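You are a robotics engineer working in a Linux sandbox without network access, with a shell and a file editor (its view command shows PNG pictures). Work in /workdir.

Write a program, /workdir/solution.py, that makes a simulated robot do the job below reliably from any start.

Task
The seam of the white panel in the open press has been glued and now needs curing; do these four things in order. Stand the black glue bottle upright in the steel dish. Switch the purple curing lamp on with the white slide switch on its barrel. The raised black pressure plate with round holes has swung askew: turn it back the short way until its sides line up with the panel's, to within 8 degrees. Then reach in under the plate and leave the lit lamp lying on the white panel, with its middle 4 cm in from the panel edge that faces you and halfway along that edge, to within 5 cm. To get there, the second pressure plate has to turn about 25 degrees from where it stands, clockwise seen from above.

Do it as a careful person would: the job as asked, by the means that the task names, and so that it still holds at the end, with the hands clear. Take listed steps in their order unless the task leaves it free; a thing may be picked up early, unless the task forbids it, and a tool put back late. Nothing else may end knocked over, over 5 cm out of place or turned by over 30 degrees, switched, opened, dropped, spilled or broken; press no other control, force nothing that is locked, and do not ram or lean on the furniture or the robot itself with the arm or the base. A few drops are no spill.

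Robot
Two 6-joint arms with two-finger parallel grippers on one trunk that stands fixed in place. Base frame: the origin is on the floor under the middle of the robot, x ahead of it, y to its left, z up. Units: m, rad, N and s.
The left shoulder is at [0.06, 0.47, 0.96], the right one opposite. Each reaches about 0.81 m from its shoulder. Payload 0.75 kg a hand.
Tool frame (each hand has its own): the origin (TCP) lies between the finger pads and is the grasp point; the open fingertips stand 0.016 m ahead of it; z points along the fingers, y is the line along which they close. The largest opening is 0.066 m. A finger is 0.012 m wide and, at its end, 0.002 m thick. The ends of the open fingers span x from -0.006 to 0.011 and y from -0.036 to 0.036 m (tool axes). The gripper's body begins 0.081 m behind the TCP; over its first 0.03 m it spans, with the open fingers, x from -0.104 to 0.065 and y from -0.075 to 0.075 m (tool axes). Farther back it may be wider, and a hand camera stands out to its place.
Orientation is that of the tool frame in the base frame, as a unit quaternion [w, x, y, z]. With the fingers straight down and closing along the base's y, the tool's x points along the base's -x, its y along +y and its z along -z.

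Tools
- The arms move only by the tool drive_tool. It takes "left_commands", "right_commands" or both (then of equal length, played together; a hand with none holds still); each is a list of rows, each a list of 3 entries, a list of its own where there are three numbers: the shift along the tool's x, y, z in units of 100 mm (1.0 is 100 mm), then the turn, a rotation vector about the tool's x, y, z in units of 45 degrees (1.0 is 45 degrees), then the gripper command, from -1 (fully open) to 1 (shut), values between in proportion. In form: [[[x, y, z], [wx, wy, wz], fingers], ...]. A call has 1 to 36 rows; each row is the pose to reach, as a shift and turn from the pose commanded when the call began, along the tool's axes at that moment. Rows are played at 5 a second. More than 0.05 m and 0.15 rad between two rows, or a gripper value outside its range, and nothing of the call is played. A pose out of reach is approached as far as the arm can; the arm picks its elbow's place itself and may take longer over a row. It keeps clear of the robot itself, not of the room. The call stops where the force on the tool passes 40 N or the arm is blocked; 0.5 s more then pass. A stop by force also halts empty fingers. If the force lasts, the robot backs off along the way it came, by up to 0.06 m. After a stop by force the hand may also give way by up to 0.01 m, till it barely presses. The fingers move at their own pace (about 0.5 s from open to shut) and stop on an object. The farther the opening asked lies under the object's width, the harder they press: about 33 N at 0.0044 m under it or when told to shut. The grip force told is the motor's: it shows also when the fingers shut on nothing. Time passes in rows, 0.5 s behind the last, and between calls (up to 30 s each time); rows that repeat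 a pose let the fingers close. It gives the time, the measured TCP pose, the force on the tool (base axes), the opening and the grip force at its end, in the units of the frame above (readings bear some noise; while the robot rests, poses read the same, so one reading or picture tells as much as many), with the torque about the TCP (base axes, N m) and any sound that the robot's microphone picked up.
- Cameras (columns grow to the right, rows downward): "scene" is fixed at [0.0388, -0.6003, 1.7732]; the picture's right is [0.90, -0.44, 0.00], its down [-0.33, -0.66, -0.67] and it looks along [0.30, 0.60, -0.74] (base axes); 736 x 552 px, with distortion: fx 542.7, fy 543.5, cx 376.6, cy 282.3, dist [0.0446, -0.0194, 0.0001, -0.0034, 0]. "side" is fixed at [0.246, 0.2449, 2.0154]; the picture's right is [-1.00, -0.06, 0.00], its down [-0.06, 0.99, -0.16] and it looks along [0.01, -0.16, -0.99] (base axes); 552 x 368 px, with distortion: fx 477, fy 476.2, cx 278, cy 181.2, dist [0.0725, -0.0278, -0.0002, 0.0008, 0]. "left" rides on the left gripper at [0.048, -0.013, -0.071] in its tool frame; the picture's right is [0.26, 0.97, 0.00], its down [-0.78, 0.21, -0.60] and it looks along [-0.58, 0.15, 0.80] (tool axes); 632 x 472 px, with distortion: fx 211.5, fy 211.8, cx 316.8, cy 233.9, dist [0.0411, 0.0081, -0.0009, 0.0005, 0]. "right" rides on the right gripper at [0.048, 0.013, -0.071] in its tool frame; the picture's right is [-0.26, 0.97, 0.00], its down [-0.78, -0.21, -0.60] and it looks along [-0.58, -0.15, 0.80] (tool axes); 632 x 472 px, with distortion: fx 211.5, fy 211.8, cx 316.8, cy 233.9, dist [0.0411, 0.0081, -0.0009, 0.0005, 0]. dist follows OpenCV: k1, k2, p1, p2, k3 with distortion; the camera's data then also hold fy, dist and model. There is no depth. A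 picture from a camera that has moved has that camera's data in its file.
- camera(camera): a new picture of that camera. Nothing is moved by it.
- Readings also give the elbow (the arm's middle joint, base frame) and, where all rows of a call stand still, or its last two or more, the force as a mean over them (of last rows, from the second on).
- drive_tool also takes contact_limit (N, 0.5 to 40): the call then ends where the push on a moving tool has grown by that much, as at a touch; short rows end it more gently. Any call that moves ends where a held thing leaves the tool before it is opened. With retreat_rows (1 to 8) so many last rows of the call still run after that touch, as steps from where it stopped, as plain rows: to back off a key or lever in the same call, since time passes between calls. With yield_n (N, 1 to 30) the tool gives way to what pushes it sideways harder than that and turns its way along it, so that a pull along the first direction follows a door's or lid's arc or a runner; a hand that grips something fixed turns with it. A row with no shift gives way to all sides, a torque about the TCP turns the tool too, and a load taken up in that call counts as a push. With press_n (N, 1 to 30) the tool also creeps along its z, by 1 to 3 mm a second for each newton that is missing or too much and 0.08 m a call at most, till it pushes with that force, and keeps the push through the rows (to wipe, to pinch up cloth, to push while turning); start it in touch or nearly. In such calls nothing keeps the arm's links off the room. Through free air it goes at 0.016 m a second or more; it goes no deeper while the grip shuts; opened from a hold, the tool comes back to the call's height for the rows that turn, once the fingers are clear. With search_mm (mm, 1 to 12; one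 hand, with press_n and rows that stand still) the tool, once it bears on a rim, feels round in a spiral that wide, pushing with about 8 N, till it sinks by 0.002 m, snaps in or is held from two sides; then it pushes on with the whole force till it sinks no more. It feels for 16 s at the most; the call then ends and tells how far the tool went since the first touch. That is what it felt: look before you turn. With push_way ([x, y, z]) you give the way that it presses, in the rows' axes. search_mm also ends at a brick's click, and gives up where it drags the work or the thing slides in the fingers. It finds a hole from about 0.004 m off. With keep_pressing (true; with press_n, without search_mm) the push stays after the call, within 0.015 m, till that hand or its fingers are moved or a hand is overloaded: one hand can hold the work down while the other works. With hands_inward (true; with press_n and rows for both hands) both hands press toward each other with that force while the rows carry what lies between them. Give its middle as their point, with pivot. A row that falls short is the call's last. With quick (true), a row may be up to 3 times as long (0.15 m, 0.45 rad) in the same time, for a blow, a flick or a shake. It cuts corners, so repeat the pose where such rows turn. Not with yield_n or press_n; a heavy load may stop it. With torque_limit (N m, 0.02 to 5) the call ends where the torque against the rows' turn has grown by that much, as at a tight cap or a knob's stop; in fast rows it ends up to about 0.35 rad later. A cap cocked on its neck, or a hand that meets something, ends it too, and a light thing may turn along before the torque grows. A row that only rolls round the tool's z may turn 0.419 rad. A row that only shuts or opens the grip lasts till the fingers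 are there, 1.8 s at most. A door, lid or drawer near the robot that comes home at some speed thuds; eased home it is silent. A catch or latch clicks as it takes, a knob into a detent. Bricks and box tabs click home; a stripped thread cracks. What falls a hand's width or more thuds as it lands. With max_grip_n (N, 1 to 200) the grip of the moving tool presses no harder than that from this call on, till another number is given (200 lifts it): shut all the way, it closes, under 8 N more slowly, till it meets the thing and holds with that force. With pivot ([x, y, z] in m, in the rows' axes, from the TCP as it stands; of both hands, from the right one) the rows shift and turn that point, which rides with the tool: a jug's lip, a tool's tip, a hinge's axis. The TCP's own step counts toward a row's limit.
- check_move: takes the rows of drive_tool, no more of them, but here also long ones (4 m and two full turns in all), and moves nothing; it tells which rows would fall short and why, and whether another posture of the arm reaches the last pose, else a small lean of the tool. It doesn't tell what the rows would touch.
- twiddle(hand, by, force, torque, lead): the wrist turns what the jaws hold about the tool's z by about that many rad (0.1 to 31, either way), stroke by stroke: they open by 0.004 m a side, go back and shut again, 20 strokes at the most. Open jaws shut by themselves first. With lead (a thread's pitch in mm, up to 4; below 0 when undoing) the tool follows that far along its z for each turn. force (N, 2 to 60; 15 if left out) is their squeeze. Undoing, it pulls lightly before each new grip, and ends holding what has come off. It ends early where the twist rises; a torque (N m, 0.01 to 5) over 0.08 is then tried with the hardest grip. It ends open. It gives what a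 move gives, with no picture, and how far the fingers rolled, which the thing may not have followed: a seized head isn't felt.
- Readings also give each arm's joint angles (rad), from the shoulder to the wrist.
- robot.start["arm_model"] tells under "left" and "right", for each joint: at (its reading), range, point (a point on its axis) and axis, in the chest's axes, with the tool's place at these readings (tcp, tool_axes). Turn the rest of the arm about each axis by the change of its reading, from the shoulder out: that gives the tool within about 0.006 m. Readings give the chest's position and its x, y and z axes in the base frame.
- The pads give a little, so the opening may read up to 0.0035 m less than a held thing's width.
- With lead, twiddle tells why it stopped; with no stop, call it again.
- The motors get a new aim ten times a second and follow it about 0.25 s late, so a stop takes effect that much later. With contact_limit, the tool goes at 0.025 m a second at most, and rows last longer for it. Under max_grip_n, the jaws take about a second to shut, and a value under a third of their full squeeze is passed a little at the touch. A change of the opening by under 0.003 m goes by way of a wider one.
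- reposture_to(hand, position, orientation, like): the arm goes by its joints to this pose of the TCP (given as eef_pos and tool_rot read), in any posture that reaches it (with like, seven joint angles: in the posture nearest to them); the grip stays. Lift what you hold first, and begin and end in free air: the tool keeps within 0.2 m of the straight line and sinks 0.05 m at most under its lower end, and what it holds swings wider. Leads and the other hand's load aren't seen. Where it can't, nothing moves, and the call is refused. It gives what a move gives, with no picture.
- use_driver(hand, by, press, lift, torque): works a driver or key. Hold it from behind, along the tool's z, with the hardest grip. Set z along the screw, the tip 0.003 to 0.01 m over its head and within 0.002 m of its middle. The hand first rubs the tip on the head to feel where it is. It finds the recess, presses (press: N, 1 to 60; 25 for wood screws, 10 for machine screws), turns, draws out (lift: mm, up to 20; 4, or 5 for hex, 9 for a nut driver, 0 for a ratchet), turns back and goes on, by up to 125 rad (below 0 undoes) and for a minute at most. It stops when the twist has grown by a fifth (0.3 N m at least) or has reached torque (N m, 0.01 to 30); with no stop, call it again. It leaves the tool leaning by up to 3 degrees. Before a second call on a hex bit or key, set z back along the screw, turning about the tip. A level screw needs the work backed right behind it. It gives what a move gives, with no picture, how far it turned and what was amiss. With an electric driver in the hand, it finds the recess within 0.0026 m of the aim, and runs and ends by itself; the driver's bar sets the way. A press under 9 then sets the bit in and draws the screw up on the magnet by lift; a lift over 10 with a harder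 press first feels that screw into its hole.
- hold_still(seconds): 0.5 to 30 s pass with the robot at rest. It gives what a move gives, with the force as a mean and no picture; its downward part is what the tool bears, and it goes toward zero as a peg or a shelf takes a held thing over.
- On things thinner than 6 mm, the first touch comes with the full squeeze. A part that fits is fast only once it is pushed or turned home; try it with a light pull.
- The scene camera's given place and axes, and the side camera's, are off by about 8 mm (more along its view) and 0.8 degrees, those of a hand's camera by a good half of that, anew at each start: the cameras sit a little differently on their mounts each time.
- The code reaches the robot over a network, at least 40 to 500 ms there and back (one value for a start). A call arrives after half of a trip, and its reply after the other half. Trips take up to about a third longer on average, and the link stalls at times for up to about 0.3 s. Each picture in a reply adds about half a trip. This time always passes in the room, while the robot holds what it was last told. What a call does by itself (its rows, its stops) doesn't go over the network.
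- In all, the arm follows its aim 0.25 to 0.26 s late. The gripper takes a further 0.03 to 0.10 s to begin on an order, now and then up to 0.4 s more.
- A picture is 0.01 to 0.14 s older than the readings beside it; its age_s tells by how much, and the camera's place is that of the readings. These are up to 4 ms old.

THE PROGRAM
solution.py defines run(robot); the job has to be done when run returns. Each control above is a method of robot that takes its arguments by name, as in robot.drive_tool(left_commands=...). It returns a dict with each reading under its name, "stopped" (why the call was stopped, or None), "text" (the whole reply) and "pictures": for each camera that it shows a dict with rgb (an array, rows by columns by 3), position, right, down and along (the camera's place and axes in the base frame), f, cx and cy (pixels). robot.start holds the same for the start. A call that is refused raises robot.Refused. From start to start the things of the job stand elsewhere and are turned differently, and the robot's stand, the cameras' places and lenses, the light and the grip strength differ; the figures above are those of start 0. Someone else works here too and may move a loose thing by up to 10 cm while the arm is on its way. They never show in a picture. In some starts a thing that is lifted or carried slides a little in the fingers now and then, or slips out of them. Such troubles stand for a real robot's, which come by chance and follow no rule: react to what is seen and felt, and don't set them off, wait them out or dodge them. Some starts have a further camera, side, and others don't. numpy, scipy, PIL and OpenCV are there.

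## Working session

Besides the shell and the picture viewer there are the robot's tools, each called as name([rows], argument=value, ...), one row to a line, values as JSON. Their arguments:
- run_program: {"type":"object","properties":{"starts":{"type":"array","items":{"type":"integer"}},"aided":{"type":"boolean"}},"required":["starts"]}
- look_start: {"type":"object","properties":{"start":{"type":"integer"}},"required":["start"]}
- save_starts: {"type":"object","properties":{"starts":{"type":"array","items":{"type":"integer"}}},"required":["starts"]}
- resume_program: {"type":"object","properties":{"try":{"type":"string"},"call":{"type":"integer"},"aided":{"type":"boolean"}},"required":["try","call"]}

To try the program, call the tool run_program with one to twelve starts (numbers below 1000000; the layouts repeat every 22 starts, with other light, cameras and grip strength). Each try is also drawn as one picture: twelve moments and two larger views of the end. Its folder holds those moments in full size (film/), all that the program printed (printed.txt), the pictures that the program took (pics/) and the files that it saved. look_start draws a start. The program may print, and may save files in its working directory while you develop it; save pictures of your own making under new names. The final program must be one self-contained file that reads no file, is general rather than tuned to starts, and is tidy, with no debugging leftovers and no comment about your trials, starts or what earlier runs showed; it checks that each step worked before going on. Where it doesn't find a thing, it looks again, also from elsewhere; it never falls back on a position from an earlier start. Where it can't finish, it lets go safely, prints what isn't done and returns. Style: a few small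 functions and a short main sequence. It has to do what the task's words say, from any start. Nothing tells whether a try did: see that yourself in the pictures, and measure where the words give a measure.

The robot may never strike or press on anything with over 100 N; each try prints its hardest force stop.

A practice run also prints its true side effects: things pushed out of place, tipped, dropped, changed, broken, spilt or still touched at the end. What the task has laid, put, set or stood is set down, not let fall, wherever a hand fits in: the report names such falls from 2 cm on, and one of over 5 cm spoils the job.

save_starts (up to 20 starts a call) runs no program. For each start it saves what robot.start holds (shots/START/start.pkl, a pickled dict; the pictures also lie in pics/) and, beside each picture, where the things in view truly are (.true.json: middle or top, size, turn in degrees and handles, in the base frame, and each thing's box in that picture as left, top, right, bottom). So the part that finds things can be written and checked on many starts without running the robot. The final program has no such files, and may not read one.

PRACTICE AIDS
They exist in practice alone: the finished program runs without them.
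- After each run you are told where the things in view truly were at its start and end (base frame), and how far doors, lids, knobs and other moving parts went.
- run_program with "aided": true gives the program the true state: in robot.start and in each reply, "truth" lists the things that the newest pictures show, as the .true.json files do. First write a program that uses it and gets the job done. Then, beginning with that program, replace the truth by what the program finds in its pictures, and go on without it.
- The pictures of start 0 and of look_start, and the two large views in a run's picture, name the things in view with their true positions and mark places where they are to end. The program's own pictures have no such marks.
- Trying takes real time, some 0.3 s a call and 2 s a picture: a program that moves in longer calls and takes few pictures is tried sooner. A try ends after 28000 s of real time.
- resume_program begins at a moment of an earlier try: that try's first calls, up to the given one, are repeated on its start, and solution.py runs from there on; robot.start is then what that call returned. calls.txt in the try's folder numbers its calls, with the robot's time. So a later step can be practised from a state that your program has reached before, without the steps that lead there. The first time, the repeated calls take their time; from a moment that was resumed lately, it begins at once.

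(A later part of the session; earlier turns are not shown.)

```bash
cd /workdir && ls -la dev && cat dev/build.sh && wc -l dev/p*.py && cat dev/p1_geom.py dev/p2_model.py
```

```text
total 394708
drwxr-xr-x  2 agent agent      4096 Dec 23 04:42 .
drwxr-xr-x 10 agent agent      4096 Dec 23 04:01 ..
-rw-r--r--  1 agent agent     13970 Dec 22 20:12 ba.pkl
-rw-r--r--  1 agent agent      1509 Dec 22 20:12 ba.py
-rw-r--r--  1 agent agent    199318 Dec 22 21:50 ba2.pkl
-rw-r--r--  1 agent agent      4465 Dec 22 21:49 ba2.py
-rw-r--r--  1 agent agent      2176 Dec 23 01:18 bfit.py
-rwxr-xr-x  1 agent agent       145 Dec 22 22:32 build.sh
-rw-r--r--  1 agent agent      1336 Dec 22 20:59 bx.py
-rw-r--r--  1 agent agent      1173 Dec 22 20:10 data.py
-rw-r--r--  1 agent agent      3231 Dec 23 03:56 dbg.py
-rw-r--r--  1 agent agent       911 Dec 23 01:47 dl.py
-rw-r--r--  1 agent agent      1556 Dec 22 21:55 dv.py
-rw-r--r--  1 agent agent      1105 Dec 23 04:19 e1.py
-rw-r--r--  1 agent agent       314 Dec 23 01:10 ed.py
-rw-r--r--  1 agent agent      4348 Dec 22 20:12 efit.py
-rw-r--r--  1 agent agent     82504 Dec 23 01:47 el.npy
-rw-r--r--  1 agent agent       868 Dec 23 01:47 el.py
-rw-r--r--  1 agent agent      1230 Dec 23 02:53 ev.py
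-rw-r--r--  1 agent agent       380 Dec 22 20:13 f1.py
-rw-r--r--  1 agent agent      1862 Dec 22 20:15 f2.py
-rw-r--r--  1 agent agent     13596 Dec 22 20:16 fing.pkl
-rw-r--r--  1 agent agent       697 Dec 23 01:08 fl.py
-rw-r--r--  1 agent agent      1215 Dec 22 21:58 fr.py
-rw-r--r--  1 agent agent      2698 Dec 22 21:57 g1.py
-rw-r--r--  1 agent agent 129475933 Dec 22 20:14 h1.pkl
-rw-r--r--  1 agent agent      3013 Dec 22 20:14 h1.py
-rw-r--r--  1 agent agent 171324592 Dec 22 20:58 h2.pkl
-rw-r--r--  1 agent agent       565 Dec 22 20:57 h2.py
-rw-r--r--  1 agent agent       624 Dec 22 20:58 h3.py
-rw-r--r--  1 agent agent  86155409 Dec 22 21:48 h4.pkl
-rw-r--r--  1 agent agent       980 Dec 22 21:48 h4.py
-rw-r--r--  1 agent agent       377 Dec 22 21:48 h5.py
-rw-r--r--  1 agent agent       471 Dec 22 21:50 h6.py
-rw-r--r--  1 agent agent      2077 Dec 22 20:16 kin.py
-rw-r--r--  1 agent agent       782 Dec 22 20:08 kin0.py
-rw-r--r--  1 agent agent      1295 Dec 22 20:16 kin1.py
-rw-r--r--  1 agent agent       892 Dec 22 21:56 lay.py
-rw-r--r--  1 agent agent      2167 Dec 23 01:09 lfit.py
-rw-r--r--  1 agent agent       703 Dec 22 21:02 mfit.py
-rw-r--r--  1 agent agent      1334 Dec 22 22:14 mock.py
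-rw-r--r--  1 agent agent       693 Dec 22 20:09 mont.py
-rw-r--r--  1 agent agent       709 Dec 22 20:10 o1.py
-rw-r--r--  1 agent agent      1429 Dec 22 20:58 o2.py
-rw-r--r--  1 agent agent       781 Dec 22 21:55 o3.py
-rw-r--r--  1 agent agent       217 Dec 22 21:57 o4.py
-rw-r--r--  1 agent agent      5024 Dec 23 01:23 p1_geom.py
-rw-r--r--  1 agent agent      5102 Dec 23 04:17 p2_model.py
-rw-r--r--  1 agent agent      8953 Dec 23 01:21 p3_vision.py
-rw-r--r--  1 agent agent      2458 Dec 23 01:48 p4_kin.py
-rw-r--r--  1 agent agent     15963 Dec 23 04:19 p5_arm.py
-rw-r--r--  1 agent agent     12059 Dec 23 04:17 p6_find.py
-rw-r--r--  1 agent agent     26800 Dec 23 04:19 p7_task.py
-rw-r--r--  1 agent agent      2041 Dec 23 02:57 rl.py
-rw-r--r--  1 agent agent      1498 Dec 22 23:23 rp.py
-rw-r--r--  1 agent agent      1125 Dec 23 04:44 s1.txt
-rw-r--r--  1 agent agent      1065 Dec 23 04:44 s2.txt
-rw-r--r--  1 agent agent  12461933 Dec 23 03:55 sides.pkl
-rw-r--r--  1 agent agent      1994 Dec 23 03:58 sim.py
-rw-r--r--  1 agent agent       974 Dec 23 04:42 sim2.py
-rw-r--r--  1 agent agent      1372 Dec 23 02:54 sw.py
-rw-r--r--  1 agent agent       138 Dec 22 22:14 t1.py
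-rw-r--r--  1 agent agent      1713 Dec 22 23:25 t10.py
-rw-r--r--  1 agent agent      1599 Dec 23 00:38 t11.py
-rw-r--r--  1 agent agent      2128 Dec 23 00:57 t12.py
-rw-r--r--  1 agent agent       665 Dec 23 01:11 t13.py
-rw-r--r--  1 agent agent      1644 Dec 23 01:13 t14.py
-rw-r--r--  1 agent agent      1431 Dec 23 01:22 t15.py
-rw-r--r--  1 agent agent      1242 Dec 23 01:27 t16.py
-rw-r--r--  1 agent agent       768 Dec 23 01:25 t17.py
-rw-r--r--  1 agent agent       861 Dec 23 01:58 t18.py
-rw-r--r--  1 agent agent      1173 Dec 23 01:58 t19.py
-rw-r--r--  1 agent agent       836 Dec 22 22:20 t2.py
-rw-r--r--  1 agent agent       696 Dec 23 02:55 t20.py
-rw-r--r--  1 agent agent       855 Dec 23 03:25 t21.py
-rw-r--r--  1 agent agent      1262 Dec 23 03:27 t22.py
-rw-r--r--  1 agent agent       868 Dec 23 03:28 t23.py
-rw-r--r--  1 agent agent       636 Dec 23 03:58 t24.py
-rw-r--r--  1 agent agent       925 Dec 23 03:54 t25.py
-rw-r--r--  1 agent agent      1256 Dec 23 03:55 t26.py
-rw-r--r--  1 agent agent      1596 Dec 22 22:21 t3.py
-rw-r--r--  1 agent agent      1073 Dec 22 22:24 t3p.py
-rw-r--r--  1 agent agent       926 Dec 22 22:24 t4.py
-rw-r--r--  1 agent agent      1934 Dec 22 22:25 t5.py
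-rw-r--r--  1 agent agent       806 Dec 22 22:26 t5p.py
-rw-r--r--  1 agent agent      1243 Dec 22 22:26 t6.py
-rw-r--r--  1 agent agent       744 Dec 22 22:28 t7.py
-rw-r--r--  1 agent agent       654 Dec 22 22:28 t7p.py
-rw-r--r--  1 agent agent       751 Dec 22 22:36 t8.py
-rw-r--r--  1 agent agent      1091 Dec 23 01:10 t9.py
-rw-r--r--  1 agent agent       343 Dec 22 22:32 tap.py
-rw-r--r--  1 agent agent      1215 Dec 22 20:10 tcam.py
-rw-r--r--  1 agent agent   3990892 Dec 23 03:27 tops.pkl
-rw-r--r--  1 agent agent       889 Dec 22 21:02 tri.py
-rw-r--r--  1 agent agent      1854 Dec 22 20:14 vis.py
-rw-r--r--  1 agent agent      2382 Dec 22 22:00 x1.py
-rw-r--r--  1 agent agent       761 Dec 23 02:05 x2.py
-rw-r--r--  1 agent agent       898 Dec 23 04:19 x3.py
-rw-r--r--  1 agent agent       825 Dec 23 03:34 x4.py
#!/bin/sh
cd /workdir/dev; cat p1_geom.py p2_model.py p3_vision.py p4_kin.py p5_arm.py p6_find.py p7_task.py dbg.py tap.py "$@" > ../solution.py
  125 dev/p1_geom.py
   79 dev/p2_model.py
  156 dev/p3_vision.py
   51 dev/p4_kin.py
  306 dev/p5_arm.py
  229 dev/p6_find.py
  579 dev/p7_task.py
 1525 total
"""Put the glue bottle in the dish, light the lamp, square the plate, lay the lamp on the panel.

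The workplace is modelled as convex bodies. Their outlines are fitted to the camera pictures to
find the things and the true pose of each hand, and the same bodies keep the moves clear.
"""
import itertools
from contextlib import suppress

import cv2
import numpy as np
from scipy.linalg import block_diag
from scipy.signal import fftconvolve
from scipy.sparse.csgraph import dijkstra
from scipy.spatial import ConvexHull
from scipy.spatial.distance import cdist
from scipy.spatial.transform import Rotation

# ---------------------------------------------------------------- geometry

inv = np.linalg.inv
UP = np.array([0.0, 0.0, 1.0])
BLACK, GREY, WHITE, SHINY, PURPLE, UNKNOWN = 0.0, 0.55, 1.0, -1.0, -2.0, np.nan


def pose(shift=(0, 0, 0), turn=(0, 0, 0)):
    """A 4x4 pose from a shift and a rotation vector."""
    result = np.eye(4)
    result[:3, :3] = cv2.Rodrigues(np.array(turn, float))[0]
    result[:3, 3] = shift
    return result


def small_pose(six):
    return pose(six[:3], six[3:6])


def pose_vector(frame):
    return np.r_[frame[:3, 3], Rotation.from_matrix(frame[:3, :3]).as_rotvec()]


def flat_pose(x, y, z=0.0, yaw=0.0):
    return pose((x, y, z), (0, 0, yaw))


def yaw_of(frame):
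    return np.arctan2(frame[1, 0], frame[0, 0])


def apply(frame, points):
    return points @ np.swapaxes(frame[..., :3, :3], -1, -2) + frame[..., None, :3, 3]


def unit(vectors):
    return vectors / (np.linalg.norm(vectors, axis=-1, keepdims=True) + 1e-12)


def slopes(function, x):
    """The value of a vector function and its numerical Jacobian."""
    value = function(x)
    return value, np.stack([function(x + step) - value for step in 1e-5 * np.eye(len(x))], -1) / 1e-5


def box(xs, ys, zs, radius=0.0):
    """Corners of a box whose upright edges are rounded."""
    angles = np.radians(np.arange(0, 91, 22.5))
    return np.array([(xs[i] + (2 * i - 1) * radius * (np.cos(a) - 1), ys[j] + (2 * j - 1) * radius * (np.sin(a) - 1), z)
                     for i in (0, 1) for j in (0, 1) for a in angles for z in zs])


def square(half, zs, radius):
    return box((-half, half), (-half, half), zs, radius)


def turned(*rings, sides=20):
    """Corners of a body of revolution about z, from (radius, z) rings."""
    angles = np.arange(sides) * 2 * np.pi / sides
    return np.array([(r * np.cos(a), r * np.sin(a), z) for r, z in rings for a in angles])


def thinned(points, cell):
    return points[np.unique(points // cell, axis=0, return_index=True)[1]]


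class Body:
    """A rigid union of convex parts, each given as (corners, shade)."""

    def __init__(self, parts, spacing=0.004):
        self.parts, self.shades = parts, np.array([shade for _, shade in parts])
        self.bounds = [(corners.min(0), corners.max(0)) for corners, _ in parts]
        self.planes, edges = [], []
        for index, (corners, _) in enumerate(parts):
            hull = ConvexHull(corners)
            self.planes.append(np.unique(hull.equations.round(5), axis=0))
            for face, side in np.argwhere(hull.neighbors > np.arange(hull.nsimplex)[:, None]):
                normals = hull.equations[[face, hull.neighbors[face, side]], :3]
                a, b = corners[np.delete(hull.simplices[face], side)]
                count = int(np.ceil(np.linalg.norm(b - a) / spacing))
                if normals[0] @ normals[1] < 0.9999:
                    edges += [np.r_[a + (b - a) * (k + 0.5) / count, unit(b - a), normals.ravel(), index]
                              for k in range(count)]
        self.points, self.tangents, self.normals_a, self.normals_b, part = np.split(np.array(edges), [3, 6, 9, 12], 1)
        self.part = part[:, 0].astype(int)
        self.skin = np.vstack([thinned(np.vstack([corners for corners, _ in parts]), 0.004), thinned(self.points, 0.016)])

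    def cast(self, eye, rays):
        """Depth along each ray to the first part hit, and that part's index."""
        depths = []
        for planes in self.planes:
            facing = planes[:, :3] @ rays.T
            reach = -(planes @ np.r_[eye, 1])[:, None] / (facing + 1e-12)
            enter, leave = np.where(facing < 0, reach, 0).max(0), np.where(facing < 0, np.inf, reach).min(0)
            depths.append(np.where(enter < leave, enter, np.inf))
        return np.min(depths, 0), np.argmin(depths, 0)

    def distance(self, points, enough):
        """Distance of each point from the body (a lower bound, capped at `enough`)."""
        result = np.full(len(points), enough)
        x, y, z = points.T.copy()
        for planes, (low, high) in zip(self.planes, self.bounds):
            low, high = low - enough, high + enough
            near = np.flatnonzero((x > low[0]) & (x < high[0]) & (y > low[1]) & (y < high[1]) & (z > low[2]) & (z < high[2]))
            if len(near):
                result[near] = np.minimum(result[near], (planes[:, :3] @ points[near].T + planes[:, 3:]).max(0))
        return result


# ---------------------------------------------------------------- shapes of the workplace and the robot

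TABLE_Z, TABLE_EDGE, PANEL_Z, PANEL_HALF = 0.8, -0.2841, 0.986, 0.1383
DISH_FLOOR, DISH_RIM = 0.014, 0.042
PLATE_Z, PLATE_HALF, PLATE_TOUCH = 1.1074, 0.1411, 0.1495
SWITCH_OFF, SWITCH_TRAVEL, SWITCH_TOP = 0.008, 0.008, 0.033


def around(corners):
    """A part and its copies a quarter turn apart."""
    return [apply(flat_pose(0, 0, 0, k * np.pi / 2), corners) for k in range(4)]


def lengthwise(corners):
    """A part made about z, laid along the lamp's axis."""
    return apply(pose((0, 0, 0.013), (0, np.pi / 2, 0)), corners)


STAND = Body([(box((-0.24, 0.177), (-0.602, 0.602), (0.772, 0.8364)), BLACK),
              (box((-0.22, -0.16), (-0.04, 0.04), (0.838, 1.9)), UNKNOWN)]
             + [(turned((0.11, 0.8364), (0.07, 0.9), sides=10) + [0.06, y, 0], UNKNOWN) for y in (-0.47, 0.47)], 0.01)

PRESS = Body(
    [(box((TABLE_EDGE, 0.2937), (-0.4217, 0.4431), (0.795, TABLE_Z)), WHITE),
     (box((-0.275, 0.28), (-0.41, 0.43), (0.0, 0.79)), GREY),
     (square(PANEL_HALF, (0.978, PANEL_Z), 0.0224), WHITE),
     (square(0.1587, (0.9594, 0.9764), 0.029), BLACK),
     (box((-0.085, 0.09), (-0.088, 0.092), (TABLE_Z, 0.816)), WHITE),
     (box((-0.0832, 0.085), (-0.082, 0.0912), (0.818, 0.85)), BLACK),
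     (turned((0.095, 0.85), (0.095, 0.9), (0.08, 0.9594)), UNKNOWN),
     (box((-0.1, -0.06), (-0.1, -0.06), (0.81, 0.9)), UNKNOWN),
     (box((-0.045, 0.06), (-0.33, -0.085), (0.81, 0.895)), UNKNOWN),
     (np.r_[box((-0.105, -0.06), (-0.315, -0.255), (0.8, 0.9)), box((-0.06, -0.02), (-0.345, -0.29), (0.94, 0.98))], UNKNOWN),
     (np.r_[box((-0.06, -0.02), (-0.345, -0.29), (0.94, 0.98)), box((0.08, 0.12), (-0.4, -0.32), (1.0, 1.12))], UNKNOWN),
     (box((0.08, 0.2), (0.365, 0.43), (0.8, 1.2)), UNKNOWN),
     (box((0.08, 0.2), (-0.42, -0.35), (0.8, 1.2)), UNKNOWN),
     (box((0.065, 0.22), (-0.43, 0.48), (1.19, 1.24)), UNKNOWN),
     (square(0.05, (1.118, 1.245), 0.05), UNKNOWN),
     (box((-0.085, 0.2), (-0.09, 0.115), (1.24, 1.8)), UNKNOWN),
     (box((-0.1, -0.015), (0.505, 0.605), (0.0, 1.3)), UNKNOWN),
     (np.array([(x, y, z) for x, z in ((-0.1, 1.325), (-0.035, 1.36), (0.1, 1.11), (0.0, 1.11)) for y in (0.405, 0.73)]), UNKNOWN)]
    + [(corners, UNKNOWN) for corners in around(box((-0.158, -0.112), (-0.023, 0.023), (0.895, 0.95)))]
    + [(corners, UNKNOWN) for corners in around(box((-0.161, -0.11), (-0.036, 0.036), (0.946, 0.9594)))], 0.006)

PLATE = Body([(square(PLATE_HALF, (PLATE_Z - 0.01, PLATE_Z + 0.01), 0.0196), BLACK)], 0.006)
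SOLID = {PLATE: Body([(square(PLATE_TOUCH, (PLATE_Z - 0.01, PLATE_Z + 0.012), 0.01), UNKNOWN)], 0.02)}

BOTTLE = Body([(turned((0.02, 0), (0.023, 0.003), (0.023, 0.0177), sides=24), BLACK),
               (turned((0.023, 0.0177), (0.023, 0.0705), sides=24), SHINY),
               (turned((0.023, 0.0705), (0.023, 0.0798), (0.02, 0.0874), (0.012, 0.1005), sides=24), BLACK),
               (turned((0.0138, 0.1005), (0.0138, 0.106)), 0.8),
               (turned((0.0138, 0.106), (0.0135, 0.123)), WHITE)], 0.003)

DISH_WALL = turned((0.063, 0), (0.066, 0), (0.071, DISH_RIM), (0.076, DISH_RIM), sides=10).reshape(4, 10, 3)
DISH = Body([(turned((0.066, 0), (0.066, DISH_FLOOR), sides=10), SHINY)]
            + [(DISH_WALL[:, [k - 1, k]].reshape(8, 3), SHINY) for k in range(10)], 0.02)

BARREL = np.r_[square(0.0128, (-0.0737, 0.0378), 0.005), square(0.0118, [-0.0761], 0.0043), square(0.0096, (-0.0771, 0.0406), 0.0027)]
LAMP = Body([(lengthwise(BARREL), PURPLE),
             (lengthwise(turned((0.0105, 0.0406), (0.0105, 0.0674))), 0.8),
             (lengthwise(turned((0.0102, 0.0674), (0.0078, 0.078))), BLACK),
             (box((-0.0253, -0.0145), (-0.0035, 0.0035), (0.0258, 0.0261)), WHITE),
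             (box((-0.0774, -0.0771), (-0.0065, 0.0065), (0.0083, 0.0173)), WHITE)], 0.002)
SWITCH = Body([(box((-0.0062, 0.0062), (-0.0044, 0.0044), (0.026, SWITCH_TOP)), WHITE)], 0.002)

FINGER = Body([(np.array([(x, y, 0.016) for x in (-0.0017, 0.0079) for y in (0, 0.003)]
                         + [(0.014, 0.0159, -0.014), (0.014, 0.003, -0.014), (-0.0124, 0.003, -0.014), (-0.008, 0.012, -0.014)]), BLACK),
               (np.r_[box((-0.0124, 0.014), (0.001, 0.016), (-0.015, -0.014)), box((-0.022, 0.026), (0.002, 0.036), (-0.05, -0.045)),
                      box((-0.025, 0.02), (0.002, 0.04), (-0.081, -0.08))], UNKNOWN)], 0.002)
OTHER_FINGER = Body([(corners * [1, -1, 1], shade) for corners, shade in FINGER.parts], 0.002)

PALM = Body([(box((-0.034, 0.034), (-0.075, 0.075), (-0.106, -0.081), 0.015), UNKNOWN),
             (box((-0.028, 0.028), (-0.03, 0.03), (-0.22, -0.106)), UNKNOWN),
             (box((-0.104, -0.028), (-0.023, 0.023), (-0.135, -0.088)), UNKNOWN)], 0.014)
LENS = Body([(box((0.03, 0.065), (-0.028, 0.028), (-0.095, -0.063)), UNKNOWN)], 0.014)
FOREARM = Body([(box((-0.04, 0.32), (-0.03, 0.03), (-0.03, 0.03)), UNKNOWN)], 0.02)
UPPER_ARM = Body([(np.r_[box((-0.03, 0.03), (-0.03, 0.03), (0.0, 0.01)), box((-0.02, 0.09), (-0.045, 0.045), (0.28, 0.33))], UNKNOWN)], 0.03)
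```

```bash
cd /workdir && cat dev/p3_vision.py
```

```text
# ---------------------------------------------------------------- vision


class View:
    """An undistorted picture with its camera's pose. `layers` stacks its brightness on an image that is dark where it is purple."""

    def __init__(self, picture):
        lens = np.array([[picture["f"], 0, picture["cx"]], [0, picture.get("fy", picture["f"]), picture["cy"]], [0, 0, 1]])
        distortion = np.array(picture.get("dist", np.zeros(5)), float)
        self.size = picture["rgb"].shape[1::-1]
        self.lens = cv2.getOptimalNewCameraMatrix(lens, distortion, self.size, 0)[0]
        rgb = cv2.undistort(np.ascontiguousarray(picture["rgb"]), lens, distortion, None, self.lens).astype(np.float32)
        self.rgb = rgb / np.percentile(rgb.reshape(-1, 3), 96, axis=0).astype(np.float32)
        self.grey = cv2.GaussianBlur(np.sqrt(self.rgb.mean(2)), (0, 0), 0.7)
        red, green, blue = cv2.split(cv2.GaussianBlur(self.rgb, (0, 0), 1))
        self.purple = ((blue > 1.35 * green + 0.02) & (red > 0.85 * green)).astype(np.float32)
        self.layers = np.vstack([self.grey, 1.5 * np.minimum(green - blue, 0.03)])
        self.pose = np.eye(4)
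        self.pose[:3] = np.c_[picture["right"], picture["down"], picture["along"], picture["position"]]
        self.gradients = {}

    def pixels(self, points):
        """Pixels of points given in the camera's frame."""
        return (points @ self.lens[:2].T) / np.maximum(points[..., 2:], 1e-3)

    def rays(self, pixels):
        return np.c_[pixels, np.ones(len(pixels))] @ inv(self.lens).T

    def shows(self, pixels, border=3):
        return ((pixels > border) & (pixels < np.subtract(self.size, border + 1))).all(-1)

    def gradient(self, blur):
        """Gradient of the layers at a scale, its length saturating at 1."""
        if blur not in self.gradients:
            smooth = cv2.GaussianBlur(self.layers, (0, 0), blur)
            raw = np.dstack([cv2.Sobel(smooth, -1, 1, 0), cv2.Sobel(smooth, -1, 0, 1)]) * blur * 0.3
            self.gradients[blur] = raw / np.sqrt((raw ** 2).sum(2, keepdims=True) + 0.01)
        return self.gradients[blur]


def sample(image, pixels):
    """Image values at a two-dimensional array of pixels."""
    return cv2.remap(image, pixels.astype(np.float32), None, cv2.INTER_LINEAR)


def first_hits(scene, rays):
    """Depth, shade and identity of what camera rays meet in a list of (body, pose in the camera's frame)."""
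    depth, shade, label = np.full(len(rays), np.inf), np.full(len(rays), GREY), np.full(len(rays), -1)
    for index, (body, frame) in enumerate(scene):
        reach, part = body.cast(inv(frame)[:3, 3], rays @ frame[:3, :3])
        nearer = reach < depth
        depth[nearer], shade[nearer], label[nearer] = reach[nearer], body.shades[part[nearer]], 100 * index + part[nearer]
    return depth, shade, label


def outline(view, scene, used):
    """Visible silhouette points of the first `used` bodies: body index, point, picture normal, expected contrast, layer."""
    found = []
    for index, (body, frame) in enumerate(scene[:used]):
        to_eye = inv(frame)[:3, 3] - body.points
        rim = (body.normals_a * to_eye).sum(1) * (body.normals_b * to_eye).sum(1) < 0
        points = apply(frame, body.points)
        pixels = view.pixels(points)
        keep = np.flatnonzero(rim & view.shows(pixels) & (points[:, 2] > 0.01) & ~np.isnan(body.shades[body.part]))
        keep = keep[np.unique(np.c_[pixels[keep] // 4, body.part[keep]], axis=0, return_index=True)[1]]
        along, out = (view.pixels(points[keep] + 1e-4 * way[keep] @ frame[:3, :3].T) - pixels[keep]
                      for way in (body.tangents, body.normals_a + body.normals_b))
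        normals = unit(along[:, ::-1] * [1, -1])
        normals *= np.sign((normals * out).sum(1))[:, None]
        found.append((np.full(len(keep), index), body.points[keep], normals, pixels[keep], points[keep, 2], 100 * index + body.part[keep]))
    owner, points, normals, pixels, depth, label = map(np.concatenate, zip(*found))
    _, inner, seen = first_hits(scene, view.rays(pixels - 0.3 * normals))
    behind, outer, _ = first_hits(scene, view.rays(pixels + 2 * normals))
    tinted = (inner == PURPLE) != (outer == PURPLE)
    shiny = ((inner == SHINY) | (outer == SHINY)) & ~tinted
    keep = (seen == label) & (behind > depth - 0.02) & (tinted | ~np.isnan(outer) & (shiny | (abs(outer - inner) > 0.3)))
    return owner[keep], points[keep], normals[keep], np.where(shiny, 0, np.sign(np.nan_to_num(outer) - inner))[keep], tinted[keep]


class Match:
    """The outline that a parametrised scene shows in one view; `layout(x)` lists (body, pose in the camera's frame)."""

    def __init__(self, view, layout, used, x):
        self.view = view
        owner, points, self.normals, self.contrast, layer = outline(view, layout(x), used)

        def placed(values):
            frames = np.array([frame for _, frame in layout(values)[:used]])[owner]
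            return np.einsum("nij,nj->ni", frames[:, :3, :3], points) + frames[:, :3, 3]

        self.pixels, self.motion = slopes(lambda values: view.pixels(placed(values)), x)
        self.tolerance = 1 + 0.0005 * view.lens[0, 0] / placed(x)[:, 2]
        self.pixels[:, 1] += layer * view.size[1]
        self.across = np.einsum("ni,nij->nj", self.normals, self.motion)

    def scores(self, steps, blur):
        """How well the outline lies on the picture's edges after each of many parameter steps."""
        some = slice(None, None, 1 + len(self.pixels) // 200)
        moved = self.pixels[some] + (steps @ self.motion[some].reshape(-1, steps.shape[1]).T).reshape(len(steps), -1, 2)
        rise = np.einsum("kni,ni->kn", sample(self.view.gradient(blur), moved), self.normals[some].astype(np.float32))
        return (np.where(self.contrast[some] == 0, rise, np.maximum(rise * self.contrast[some], 0)) ** 2).sum(1)

    def edges(self, step, reach):
        """Offset of the best edge along each normal within `reach` pixels, and its strength from 0 to 1."""
        offsets = np.arange(-reach - 1, reach + 1.1, 0.5)
        line = (self.pixels + self.motion @ step)[:, None] + offsets[:, None] * self.normals[:, None]
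        sideways = self.normals[:, None, ::-1] * [1.5, -1.5]
        profile = sum(sample(self.view.layers, line + k * sideways) for k in (-1, 0, 1)) / 3
        rise, offsets = profile[:, 4:] - profile[:, :-4], offsets[2:-2]
        rise = np.where(self.contrast[:, None] == 0, abs(rise), rise * self.contrast[:, None])
        peaks = (rise[:, 1:-1] >= np.maximum(rise[:, :-2], rise[:, 2:])) * rise[:, 1:-1]
        best = np.argmax(peaks * np.exp(-0.5 * (offsets[1:-1] / reach) ** 2), 1)
        before, peak, after = (rise[np.arange(len(best)), best + k] for k in (0, 1, 2))
        between = np.clip(0.5 * (before - after) / np.minimum(before - 2 * peak + after, -1e-6), -1, 1)
        return offsets[best + 1] + 0.5 * between, np.clip((peaks[np.arange(len(best)), best] - 0.015) / 0.04, 0, 1)


def rough_fit(match, spread, effort=60):
    """Random search for the parameter step that lays the outline on the picture; gives step and score."""
    if len(match.pixels) < 8:
        return np.zeros(len(spread)), 0.0
    random, root = np.random.default_rng(0), np.linalg.cholesky(spread)
    tries = random.normal(size=(100 * effort, len(spread))) * 1.2
    for blur, scatter in ((4, 0.3), (2.5, 0.15), (1.5, 0.07), (1.5, 0)):
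        scores = match.scores(tries @ root.T, blur) - 0.5 * (tries ** 2).sum(1)
        best = tries[np.argsort(-scores)[:effort]]
        tries = np.vstack([best, np.repeat(best, 30, 0) + random.normal(size=(30 * effort, len(spread))) * scatter])
    return root @ best[0], scores.max()


def fine_fit(view, layout, used, x, prior, spread, reaches=(6, 4, 3)):
    """Robust least-squares fit of a scene's parameters to the edges in a view.

    Gives the parameters, their covariance, and the number and share of outline points found on an edge.
    """
    for reach in reaches:
        match, step = Match(view, layout, used, x), np.zeros(len(x))
        if not len(match.pixels):
            return x, spread, 0, 0.0
        for _ in range(3):
            offsets, strength = match.edges(step, reach)
            weighted = match.across.T * strength / (1 + (3 * offsets / reach) ** 2) ** 2 / (0.6 * reach) ** 2
            information = weighted @ match.across + inv(spread)
            step += np.linalg.solve(information, weighted @ offsets + inv(spread) @ (prior - x - step))
        x = x + step
    found = strength * (abs(offsets) < match.tolerance)
    return x, inv(information), found.sum(), found.mean()


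def search_fit(view, layout, used, prior, spread, effort=60):
    """A rough search, a narrower one and the fine fit."""
    x = prior
    for scale in (1, 1 / 9):
        x = x + rough_fit(Match(view, layout, used, x), spread * scale, effort)[0]
    return fine_fit(view, layout, used, x, prior, spread, (6, 4, 3, 3))
```

```bash
cd /workdir && cat dev/p4_kin.py
```

```text
# ---------------------------------------------------------------- kinematics

SHOULDER, UPPER, FORE, HAND = np.array([0.06, 0.47, 0.96]), np.array([0.05955, 0.0, 0.3]), 0.3, 0.2
TOOL_AXES = pose(turn=(0, np.pi / 2, 0))
LOWEST, HIGHEST = np.array([-2.6, -1.8, 0.55, -3.03, 0.1, -3.03]), np.array([2.6, 1.2, 2.95, 3.03, 2.17, 3.03])
HOME = np.array([-0.5, -0.45, 1.7, 0.0, 1.75, 0.0])


def spin(axis, angles):
    """Poses that turn about a coordinate axis."""
    i, j = (axis + 1) % 3, (axis + 2) % 3
    result = np.tile(np.eye(4), np.shape(angles) + (1, 1))
    result[..., i, i] = result[..., j, j] = np.cos(angles)
    result[..., j, i], result[..., i, j] = np.sin(angles), -np.sin(angles)
    return result


def aim(point, yaw, pitch, roll=0.0):
    """Tool poses from the fingers' heading, their dip below the horizontal and their roll."""
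    result = spin(2, yaw) @ spin(1, pitch) @ spin(0, roll) @ TOOL_AXES
    result = result + np.zeros(np.shape(point)[:-1] + (4, 4))
    result[..., :3, 3] = point
    return result


def links(joints):
    """Poses of upper arm, forearm and tool in the shoulder's frame."""
    waist, shoulder, elbow, twist, wrist, roll = np.moveaxis(joints, -1, 0)
    upper = spin(2, waist) @ spin(1, shoulder)
    fore = upper @ pose(UPPER) @ spin(1, elbow - np.pi / 2)
    return upper, fore, fore @ pose((FORE, 0, 0)) @ spin(0, twist) @ spin(1, wrist) @ spin(0, roll) @ pose((HAND, 0, 0)) @ TOOL_AXES


def solve(tool):
    """Joints for tool poses in the shoulder's frame; NaN where out of reach."""
    x, y, z = np.moveaxis(tool[..., :3, 3] - HAND * tool[..., :3, 2], -1, 0)
    waist, out, length = np.arctan2(y, x), np.hypot(x, y), np.linalg.norm(UPPER)
    span = np.hypot(out, z)
    cosine = (length ** 2 + span ** 2 - FORE ** 2) / (2 * length * span)
    lean = np.arctan2(out, z) - np.arccos(np.where(cosine < 1, cosine, np.nan))
    dip = np.arctan2(length * np.cos(lean) - z, out - length * np.sin(lean))
    shoulder = lean - np.arctan2(UPPER[0], UPPER[2])
    rest = spin(1, -dip) @ spin(2, -waist) @ tool @ TOOL_AXES.T
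    return np.stack([waist, shoulder, dip - shoulder + np.pi / 2, np.arctan2(rest[..., 1, 0], -rest[..., 2, 0]),
                     np.arccos(rest[..., 0, 0].clip(-1, 1)), np.arctan2(rest[..., 0, 1], rest[..., 0, 2])], -1)


def hand_parts(opening):
    return [(FINGER, pose((0, opening / 2, 0))), (OTHER_FINGER, pose((0, -opening / 2, 0))), (PALM, np.eye(4)), (LENS, np.eye(4))]
```

```bash
cd /workdir && cat dev/p5_arm.py
```

```text
# ---------------------------------------------------------------- the arms

OPEN, AMPLE, WIDTHS = 0.066, 0.03, {BOTTLE: 0.045, LAMP: 0.024}
RANDOM, JOINT_SCALE = np.random.default_rng(0), np.array([0.25, 0.3, 0.25, 0.4, 0.3, 0.4])
FRICTION = np.array([0.002, 0.011, 0.007, 0.003, 0.004, 0.004])
ERROR_SPREAD = np.diag([0.03, 0.025, 0.025, 0.06, 0.03, 0.035, 0.014, 0.014]) ** 2
DRIFT_SPREAD = ERROR_SPREAD * [1, 1, 1, 1, 1, 1, 0, 0]
MOUNT_SPREAD = np.diag([0.004, 0.004, 0.008, 0.005, 0.005, 0.005]) ** 2


class Setback(Exception):
    """A step did not go as planned and has to be looked at again."""


class NoWay(Setback):
    """No clear move was found; nothing has moved."""


def gap(points, scene):
    """Least distance from each set of points to a list of (body, pose)."""
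    flat = points.reshape(-1, 3)
    distances = [SOLID.get(body, body).distance(apply(inv(frame), flat), AMPLE) for body, frame in scene]
    return np.min(distances, 0).reshape(points.shape[:2]).min(1)


def seen_from(camera, scene):
    to_camera = inv(camera)
    return [(body, to_camera @ frame) for body, frame in scene]


def raised(frames, height):
    return pose(height * UP) @ frames


def backed(tools, distance):
    return tools @ pose((0, 0, -distance))


def shortest_way(nodes, passable):
    """Waypoints from the first node to the second: a chain of short passable legs, then straightened. None if none."""
    costs, checked = cdist(nodes / JOINT_SCALE, nodes / JOINT_SCALE) ** 2 + 0.02, set()
    for _ in range(150):
        after, way = dijkstra(costs, indices=1, return_predecessors=True)[1], [0]
        while after[way[-1]] >= 0:
            way.append(after[way[-1]])
        if way[-1] != 1:
            return None
        legs = set(zip(way, way[1:])) - checked
        blocked = [(a, b) for a, b in legs if not passable(nodes[a], nodes[b])]
        checked |= legs - set(blocked)
        for a, b in blocked:
            costs[a, b] = costs[b, a] = np.inf
        if not blocked:
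            result = [way.pop(0)]
            while way:
                way = way[next((k for k in range(len(way) - 1, 0, -1) if passable(nodes[result[-1]], nodes[way[k]])), 0):]
                result.append(way.pop(0))
            return list(nodes[result])


class Arm:
    """One arm. Its poses are true ones in the press's frame; `places` maps each known body to its pose there.

    `errors` holds what the joint readings are off by, then the shift of the robot's base from where it was thought to be.
    """

    def __init__(self, robot, name, places):
        self.robot, self.name, self.places, self.side = robot, name, places, 1 if name == "left" else -1
        self.errors, self.spread, self.calibrated = np.zeros(8), ERROR_SPREAD, False
        self.fingers, self.held, self.other, self.trail = OPEN, None, None, np.zeros((0, 6))
        self.read(robot.start)
        self.command, self.slack, self.friction = self.reading, np.zeros(6), FRICTION
        self.mount = self.calibrated_mount(View(robot.start["pictures"][name]))

    def read(self, reply):
        mirror = -self.side
        self.reading = np.delete(reply[self.name + "_joint angles"], 2) * [mirror, 1, 1, mirror, 1, mirror]
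        self.opening, self.load = reply[self.name + "_opening"], reply[self.name + "_contact_force"][2]

    def base(self, errors):
        return flat_pose(*errors[6:8]) @ self.places[STAND]

    @property
    def shoulder(self):
        return self.base(self.errors) @ pose(SHOULDER * [1, self.side, 1])

    @property
    def joints(self):
        return self.reading + self.errors[:6]

    def tool(self, joints=None):
        return self.shoulder @ links(self.joints if joints is None else joints)[2]

    def reach(self, tools):
        return solve(inv(self.shoulder) @ tools)

    def bodies(self):
        upper, fore, tool = self.shoulder @ np.array(links(self.joints))
        on_tool = hand_parts(self.opening) + ([self.held] if self.held else [])
        return [(body, tool @ frame) for body, frame in on_tool] + [(FOREARM, fore), (UPPER_ARM, upper)]

    def calibrated_mount(self, view):
        """The hand camera's pose on the tool, corrected by where it shows the fingers."""
        stated, fingers = inv(self.tool()) @ self.places[STAND] @ view.pose, hand_parts(self.opening)[:2]

        def layout(x):
            return seen_from(stated @ small_pose(x), fingers)

        return stated @ small_pose(search_fit(view, layout, 2, np.zeros(6), MOUNT_SPREAD)[0])

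    def look(self):
        """Take a picture, and correct the arm's errors by where it shows the press and the robot's stand."""
        view = View(self.robot.camera(camera=self.name)["pictures"][self.name])
        near = seen_from(self.mount, hand_parts(self.opening)[:2] + ([self.held] if self.held else []))
        rest = [item for item in self.places.items() if item[0] not in (PRESS, STAND, PLATE)] + self.other.bodies()

        def layout(x):
            camera = self.base(x) @ pose(SHOULDER * [1, self.side, 1]) @ links(self.reading + x[:6])[2] @ self.mount
            fixed = [(PRESS, np.eye(4)), (STAND, self.base(x)), (PLATE, self.places[PLATE] @ spin(2, x[8]))]
            return seen_from(camera, fixed + rest) + near

        prior = np.r_[self.errors, 0]
        best = search_fit(view, layout, 3, prior, block_diag(self.spread, 0.03 ** 2), 60 if self.calibrated else 200)
        if best[3] < 0.65:
            bolder = search_fit(view, layout, 3, prior, block_diag(self.spread + 0.3 * DRIFT_SPREAD, 0.06 ** 2))
            best = bolder if bolder[3] > max(best[3] + 0.1, 0.58) else best
        x, spread, found, share = best
        before = self.tool()
        if found > 30 and share > 0.52 if self.calibrated else found > 80 and share > 0.58:
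            self.errors, self.spread, self.calibrated = x[:8], spread[:8, :8] + 0.002 * DRIFT_SPREAD, True
        view.pose, view.hiders = self.tool() @ self.mount, self.bodies()[:2] + self.other.bodies()
        debug("look", self, view, before, found, share)
        return view

    def clearance(self, joints, opening=None, held=None, touching=(), floor=None):
        """Free space around the arm in each posture; being near a joint's limit counts as being near a body.

        Fingers and the held thing may meet the bodies in `touching`, and a support at height `floor`.
        """
        frames, held = np.array(links(joints)), held or self.held
        wrist_out = np.linalg.norm(frames[2, :, :2, 3] - HAND * frames[2, :, :2, 2], axis=1)
        result = np.minimum(0.1 * np.minimum(joints - LOWEST, HIGHEST - joints).min(1), wrist_out - 0.1)
        result = np.where(result > 0, result, -1.0)
        grasping = hand_parts(self.opening if opening is None else opening)[:2] + ([held] if held else [])
        tips = np.vstack([apply(frame, body.skin) for body, frame in grasping])
        scene = [item for item in self.places.items() if not held or item[0] is not held[0]] + self.other.bodies()
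        valid = np.flatnonzero(result > 0)
        for some in (valid[first:first + 200] for first in range(0, len(valid), 200)):
            upper, fore, tool = self.shoulder @ frames[:, some]
            soft = apply(tool, tips)
            if held:
                result[some] = np.minimum(result[some], (tool @ held[1])[:, 0, 3] - TABLE_EDGE - 0.005)
            if floor is not None:
                soft[..., 2][(soft[..., 2] > floor - 0.008) & (soft[..., 2] < floor + AMPLE)] = floor + AMPLE
            hard = np.hstack([apply(tool, PALM.skin), apply(tool, LENS.skin), apply(fore, FOREARM.skin), apply(upper, UPPER_ARM.skin)])
            result[some] = np.min([result[some], gap(hard, scene), gap(soft, [item for item in scene if item[0] not in touching])], 0)
        return result

    def room(self, *tools, **contact):
        """The least clearance over several arrays of tool poses that are passed in turn."""
        joints = self.reach(np.array(tools))
        steady = (abs(np.diff(joints, axis=0)) < 0.8).all((0, 2))
        return np.where(steady, np.min([self.clearance(some, **contact) for some in joints], 0), -1.0)

    def drive(self, commands):
        """Play commanded postures as rows."""
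        steps = inv(links(self.command)[2]) @ links(np.array(commands))[2]
        grip = 1 - 2 * self.fingers / OPEN
        rows = [[(10 * six[:3]).tolist(), (six[3:] * 4 / np.pi).tolist(), grip] for six in map(pose_vector, steps)]
        try:
            reply = self.robot.drive_tool(**{self.name + "_commands": rows})
        except self.robot.Refused as refusal:
            raise Setback(f"a move of the {self.name} arm was refused: {refusal}")
        self.read(reply)
        self.other.read(reply)
        self.command = commands[-1]
        if reply["stopped"]:
            self.command, self.slack = self.reading, np.zeros(6)
            raise Setback(f"the {self.name} arm was stopped: {reply['stopped']}")

    def follow(self, path, pace):
        """Move through postures, each joint's command leading by the friction that holds it back."""
        lead, commands = self.command - self.joints - self.friction * self.slack, [self.command]
        for before, after in zip([self.joints, *path], path):
            self.slack = np.clip(self.slack + (after - before) / 0.001, -1, 1)
            commands.append(after + lead + self.friction * self.slack)
        tools = links(np.array(commands))[2]
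        turns = Rotation.from_matrix(np.swapaxes(tools[:-1, :3, :3], 1, 2) @ tools[1:, :3, :3]).magnitude()
        shifts = np.linalg.norm(np.diff(tools[:, :3, 3], axis=0), axis=1)
        lengths = np.max([shifts, 0.3 * turns, 0.3 * abs(np.diff(commands, axis=0)).max(1)], 0)
        self.spread = self.spread + 0.02 * min(lengths.sum(), 1) * DRIFT_SPREAD
        along = np.r_[0, np.cumsum(lengths / pace)]
        marks = np.linspace(0, along[-1], int(along[-1]) + 2)[1:]
        rows = np.transpose([np.interp(marks, along, joint) for joint in np.transpose(commands)])
        for first in range(0, len(rows), 24):
            self.drive(rows[first:first + 24])

    def glide(self, tool, pace=0.012):
        """Move the tool along a straight line."""
        start = self.tool()
        shift, turn = np.split(pose_vector(inv(start) @ tool), 2)
        path = self.reach(np.array([start @ pose(shift * part, turn * part) for part in np.linspace(0.1, 1, 10)]))
        if not (abs(np.diff(np.vstack([self.joints, path]), axis=0)) < 0.3).all():
            raise Setback(f"the {self.name} arm cannot follow a straight line there")
        self.follow(path, pace)

    def miss(self, tool):
        """How far the tool is from a pose, a turn counting by its effect a hand's length away."""
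        return np.linalg.norm(pose_vector(inv(self.tool()) @ tool) * [1, 1, 1, 0.1, 0.1, 0.1])

    def settle(self, tool, tolerance=0.002):
        """Glide to a pose in free air and work off what is left of the way, learning the joints' friction."""
        for count in range(5):
            if self.miss(tool) < tolerance:
                break
            slack, start = self.slack, self.joints
            self.glide(tool)
            turned_back = (slack * self.slack < -0.9) & ((self.joints - start) * self.slack > 0.001)
            short = (self.reach(tool) - self.joints) * self.slack
            self.friction = np.clip(self.friction + 0.35 * turned_back * short, 0.3 * FRICTION, 1.6 * FRICTION)
        debug("settle", self, tool, count)

    def press_down(self, tool, force, beyond):
        """Creep down through a pose until the tool stalls and bears a force beyond the joints' friction.

        Gives the last command before the touch, or None if there was no touch.
        """
        friction, free, stalls = 6.0, self.command, 0
        while (height := (self.tool() - tool)[2, 3]) > -beyond:
            self.glide(raised(tool, height - 0.004))
            if height - (self.tool() - tool)[2, 3] > 0.002 and self.load < friction + force:
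                friction, free, stalls = np.clip(self.load, 4, 9), self.command, 0
            else:
                stalls += 1
            if stalls and self.load > friction + force or stalls > 7:
                debug("down", self, tool[:3, 3], self.load / 1000)
                return free

    def inch(self, way, distance):
        """Work along a straight line in short steps, against whatever holds the tool back."""
        start = self.tool()
        for _ in range(8):
            covered = (self.tool() - start)[:3, 3] @ way
            if covered < distance - 0.001:
                self.glide(pose(way * min(covered + 0.005, distance)) @ start)

    def grip(self, opening):
        if opening != self.fingers:
            self.fingers = opening
            self.drive([self.command] * 4)

    def has_hold_of(self, body):
        return abs(self.opening - WIDTHS[body]) < 0.009

    def waypoints(self, start, goal, count):
        """Random postures between two others: half scattered in the joints, half in the tool's place and heading."""
        def between(step, scatter, groups):
            shares = RANDOM.uniform(-0.3, 1.3, (count, 3)).clip(0, 1)[:, groups]
            return shares * step + RANDOM.normal(size=shares.shape) * scatter * RANDOM.uniform(0.1, 1.5, (count, 1))

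        first, last = self.tool(start), self.tool(goal)
        step = np.r_[(last - first)[:3, 3], pose_vector(last @ inv(first))[3:]]
        steps, tools = between(step, [0.05, 0.06, 0.03, 0.08, 0.08, 0.4], [0, 0, 1, 2, 2, 2]), np.tile(first, (count, 1, 1))
        tools[:, :3, :3] = Rotation.from_rotvec(steps[:, 3:]).as_matrix() @ first[:3, :3]
        tools[:, :3, 3] += steps[:, :3]
        return RANDOM.permutation(np.vstack([self.reach(tools), start + between(goal - start, JOINT_SCALE, [0] * 6)]))

    def route(self, start, goal, **contact):
        """Postures along a clear way between two others, as roomy as can be found; a held bottle stays about upright."""
        ends, held = np.array([start, goal]), contact.get("held") or self.held
        if np.isnan(ends).any():
            raise NoWay(f"out of the {self.name} arm's reach")
        end_tools, end_room = self.tool(ends), self.clearance(ends, **contact)[:, None]
        axis = held[1][:3, 2] if held and held[0] is BOTTLE else np.zeros(3)

        def clear(joints, margin):
            tools = self.tool(joints)
            away = np.nan_to_num(np.linalg.norm(tools[:, :3, 3] - end_tools[:, None, :3, 3], axis=2))
            needed = np.minimum(margin, (np.maximum(end_room, -0.03) - 0.003 + 5 * margin * away).min(0))
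            return (self.clearance(joints, **contact) > needed) & (tools[:, 2, :3] @ axis > min(end_tools[:, 2, :3] @ axis) - 0.06)

        def line(a, b, margin):
            return np.linspace(a, b, int(abs((b - a) / JOINT_SCALE).max() / max(margin, 0.008) / 8) + 3)

        for margin, count in ((0.029, 0), (0.029, 400), (0.02, 400), (0.014, 600), (0.008, 1000), (0.003, 1000)):
            nodes = np.vstack([self.trail, self.waypoints(start, goal, count)]) if count else ends[:0]
            nodes = np.vstack([ends, nodes[clear(nodes, margin)][:500] if count else nodes])
            way = shortest_way(nodes, lambda a, b: clear(line(a, b, margin)[1:-1], margin).all())
            if way:
                debug("route", self, margin, way)
                self.trail = np.vstack(way + [self.trail])[:60]
                return np.vstack([line(a, b, 0.01) for a, b in zip(way, way[1:])])
        raise NoWay(f"no free way for the {self.name} arm")

    def go(self, goal, share=1.0, **contact):
        """Move toward a posture by a clear way, slowly where it is narrow."""
        way = self.route(self.joints, goal, **contact)
        way = way[:int(share * len(way))]
        self.follow(way, np.maximum(0.7 * self.clearance(way, **contact), 0.009))

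    def park(self):
        home = HOME * [self.side, 1, 1, 1, 1, 1]
        if abs(self.joints - home).max() > 0.15:
            self.go(home)
```

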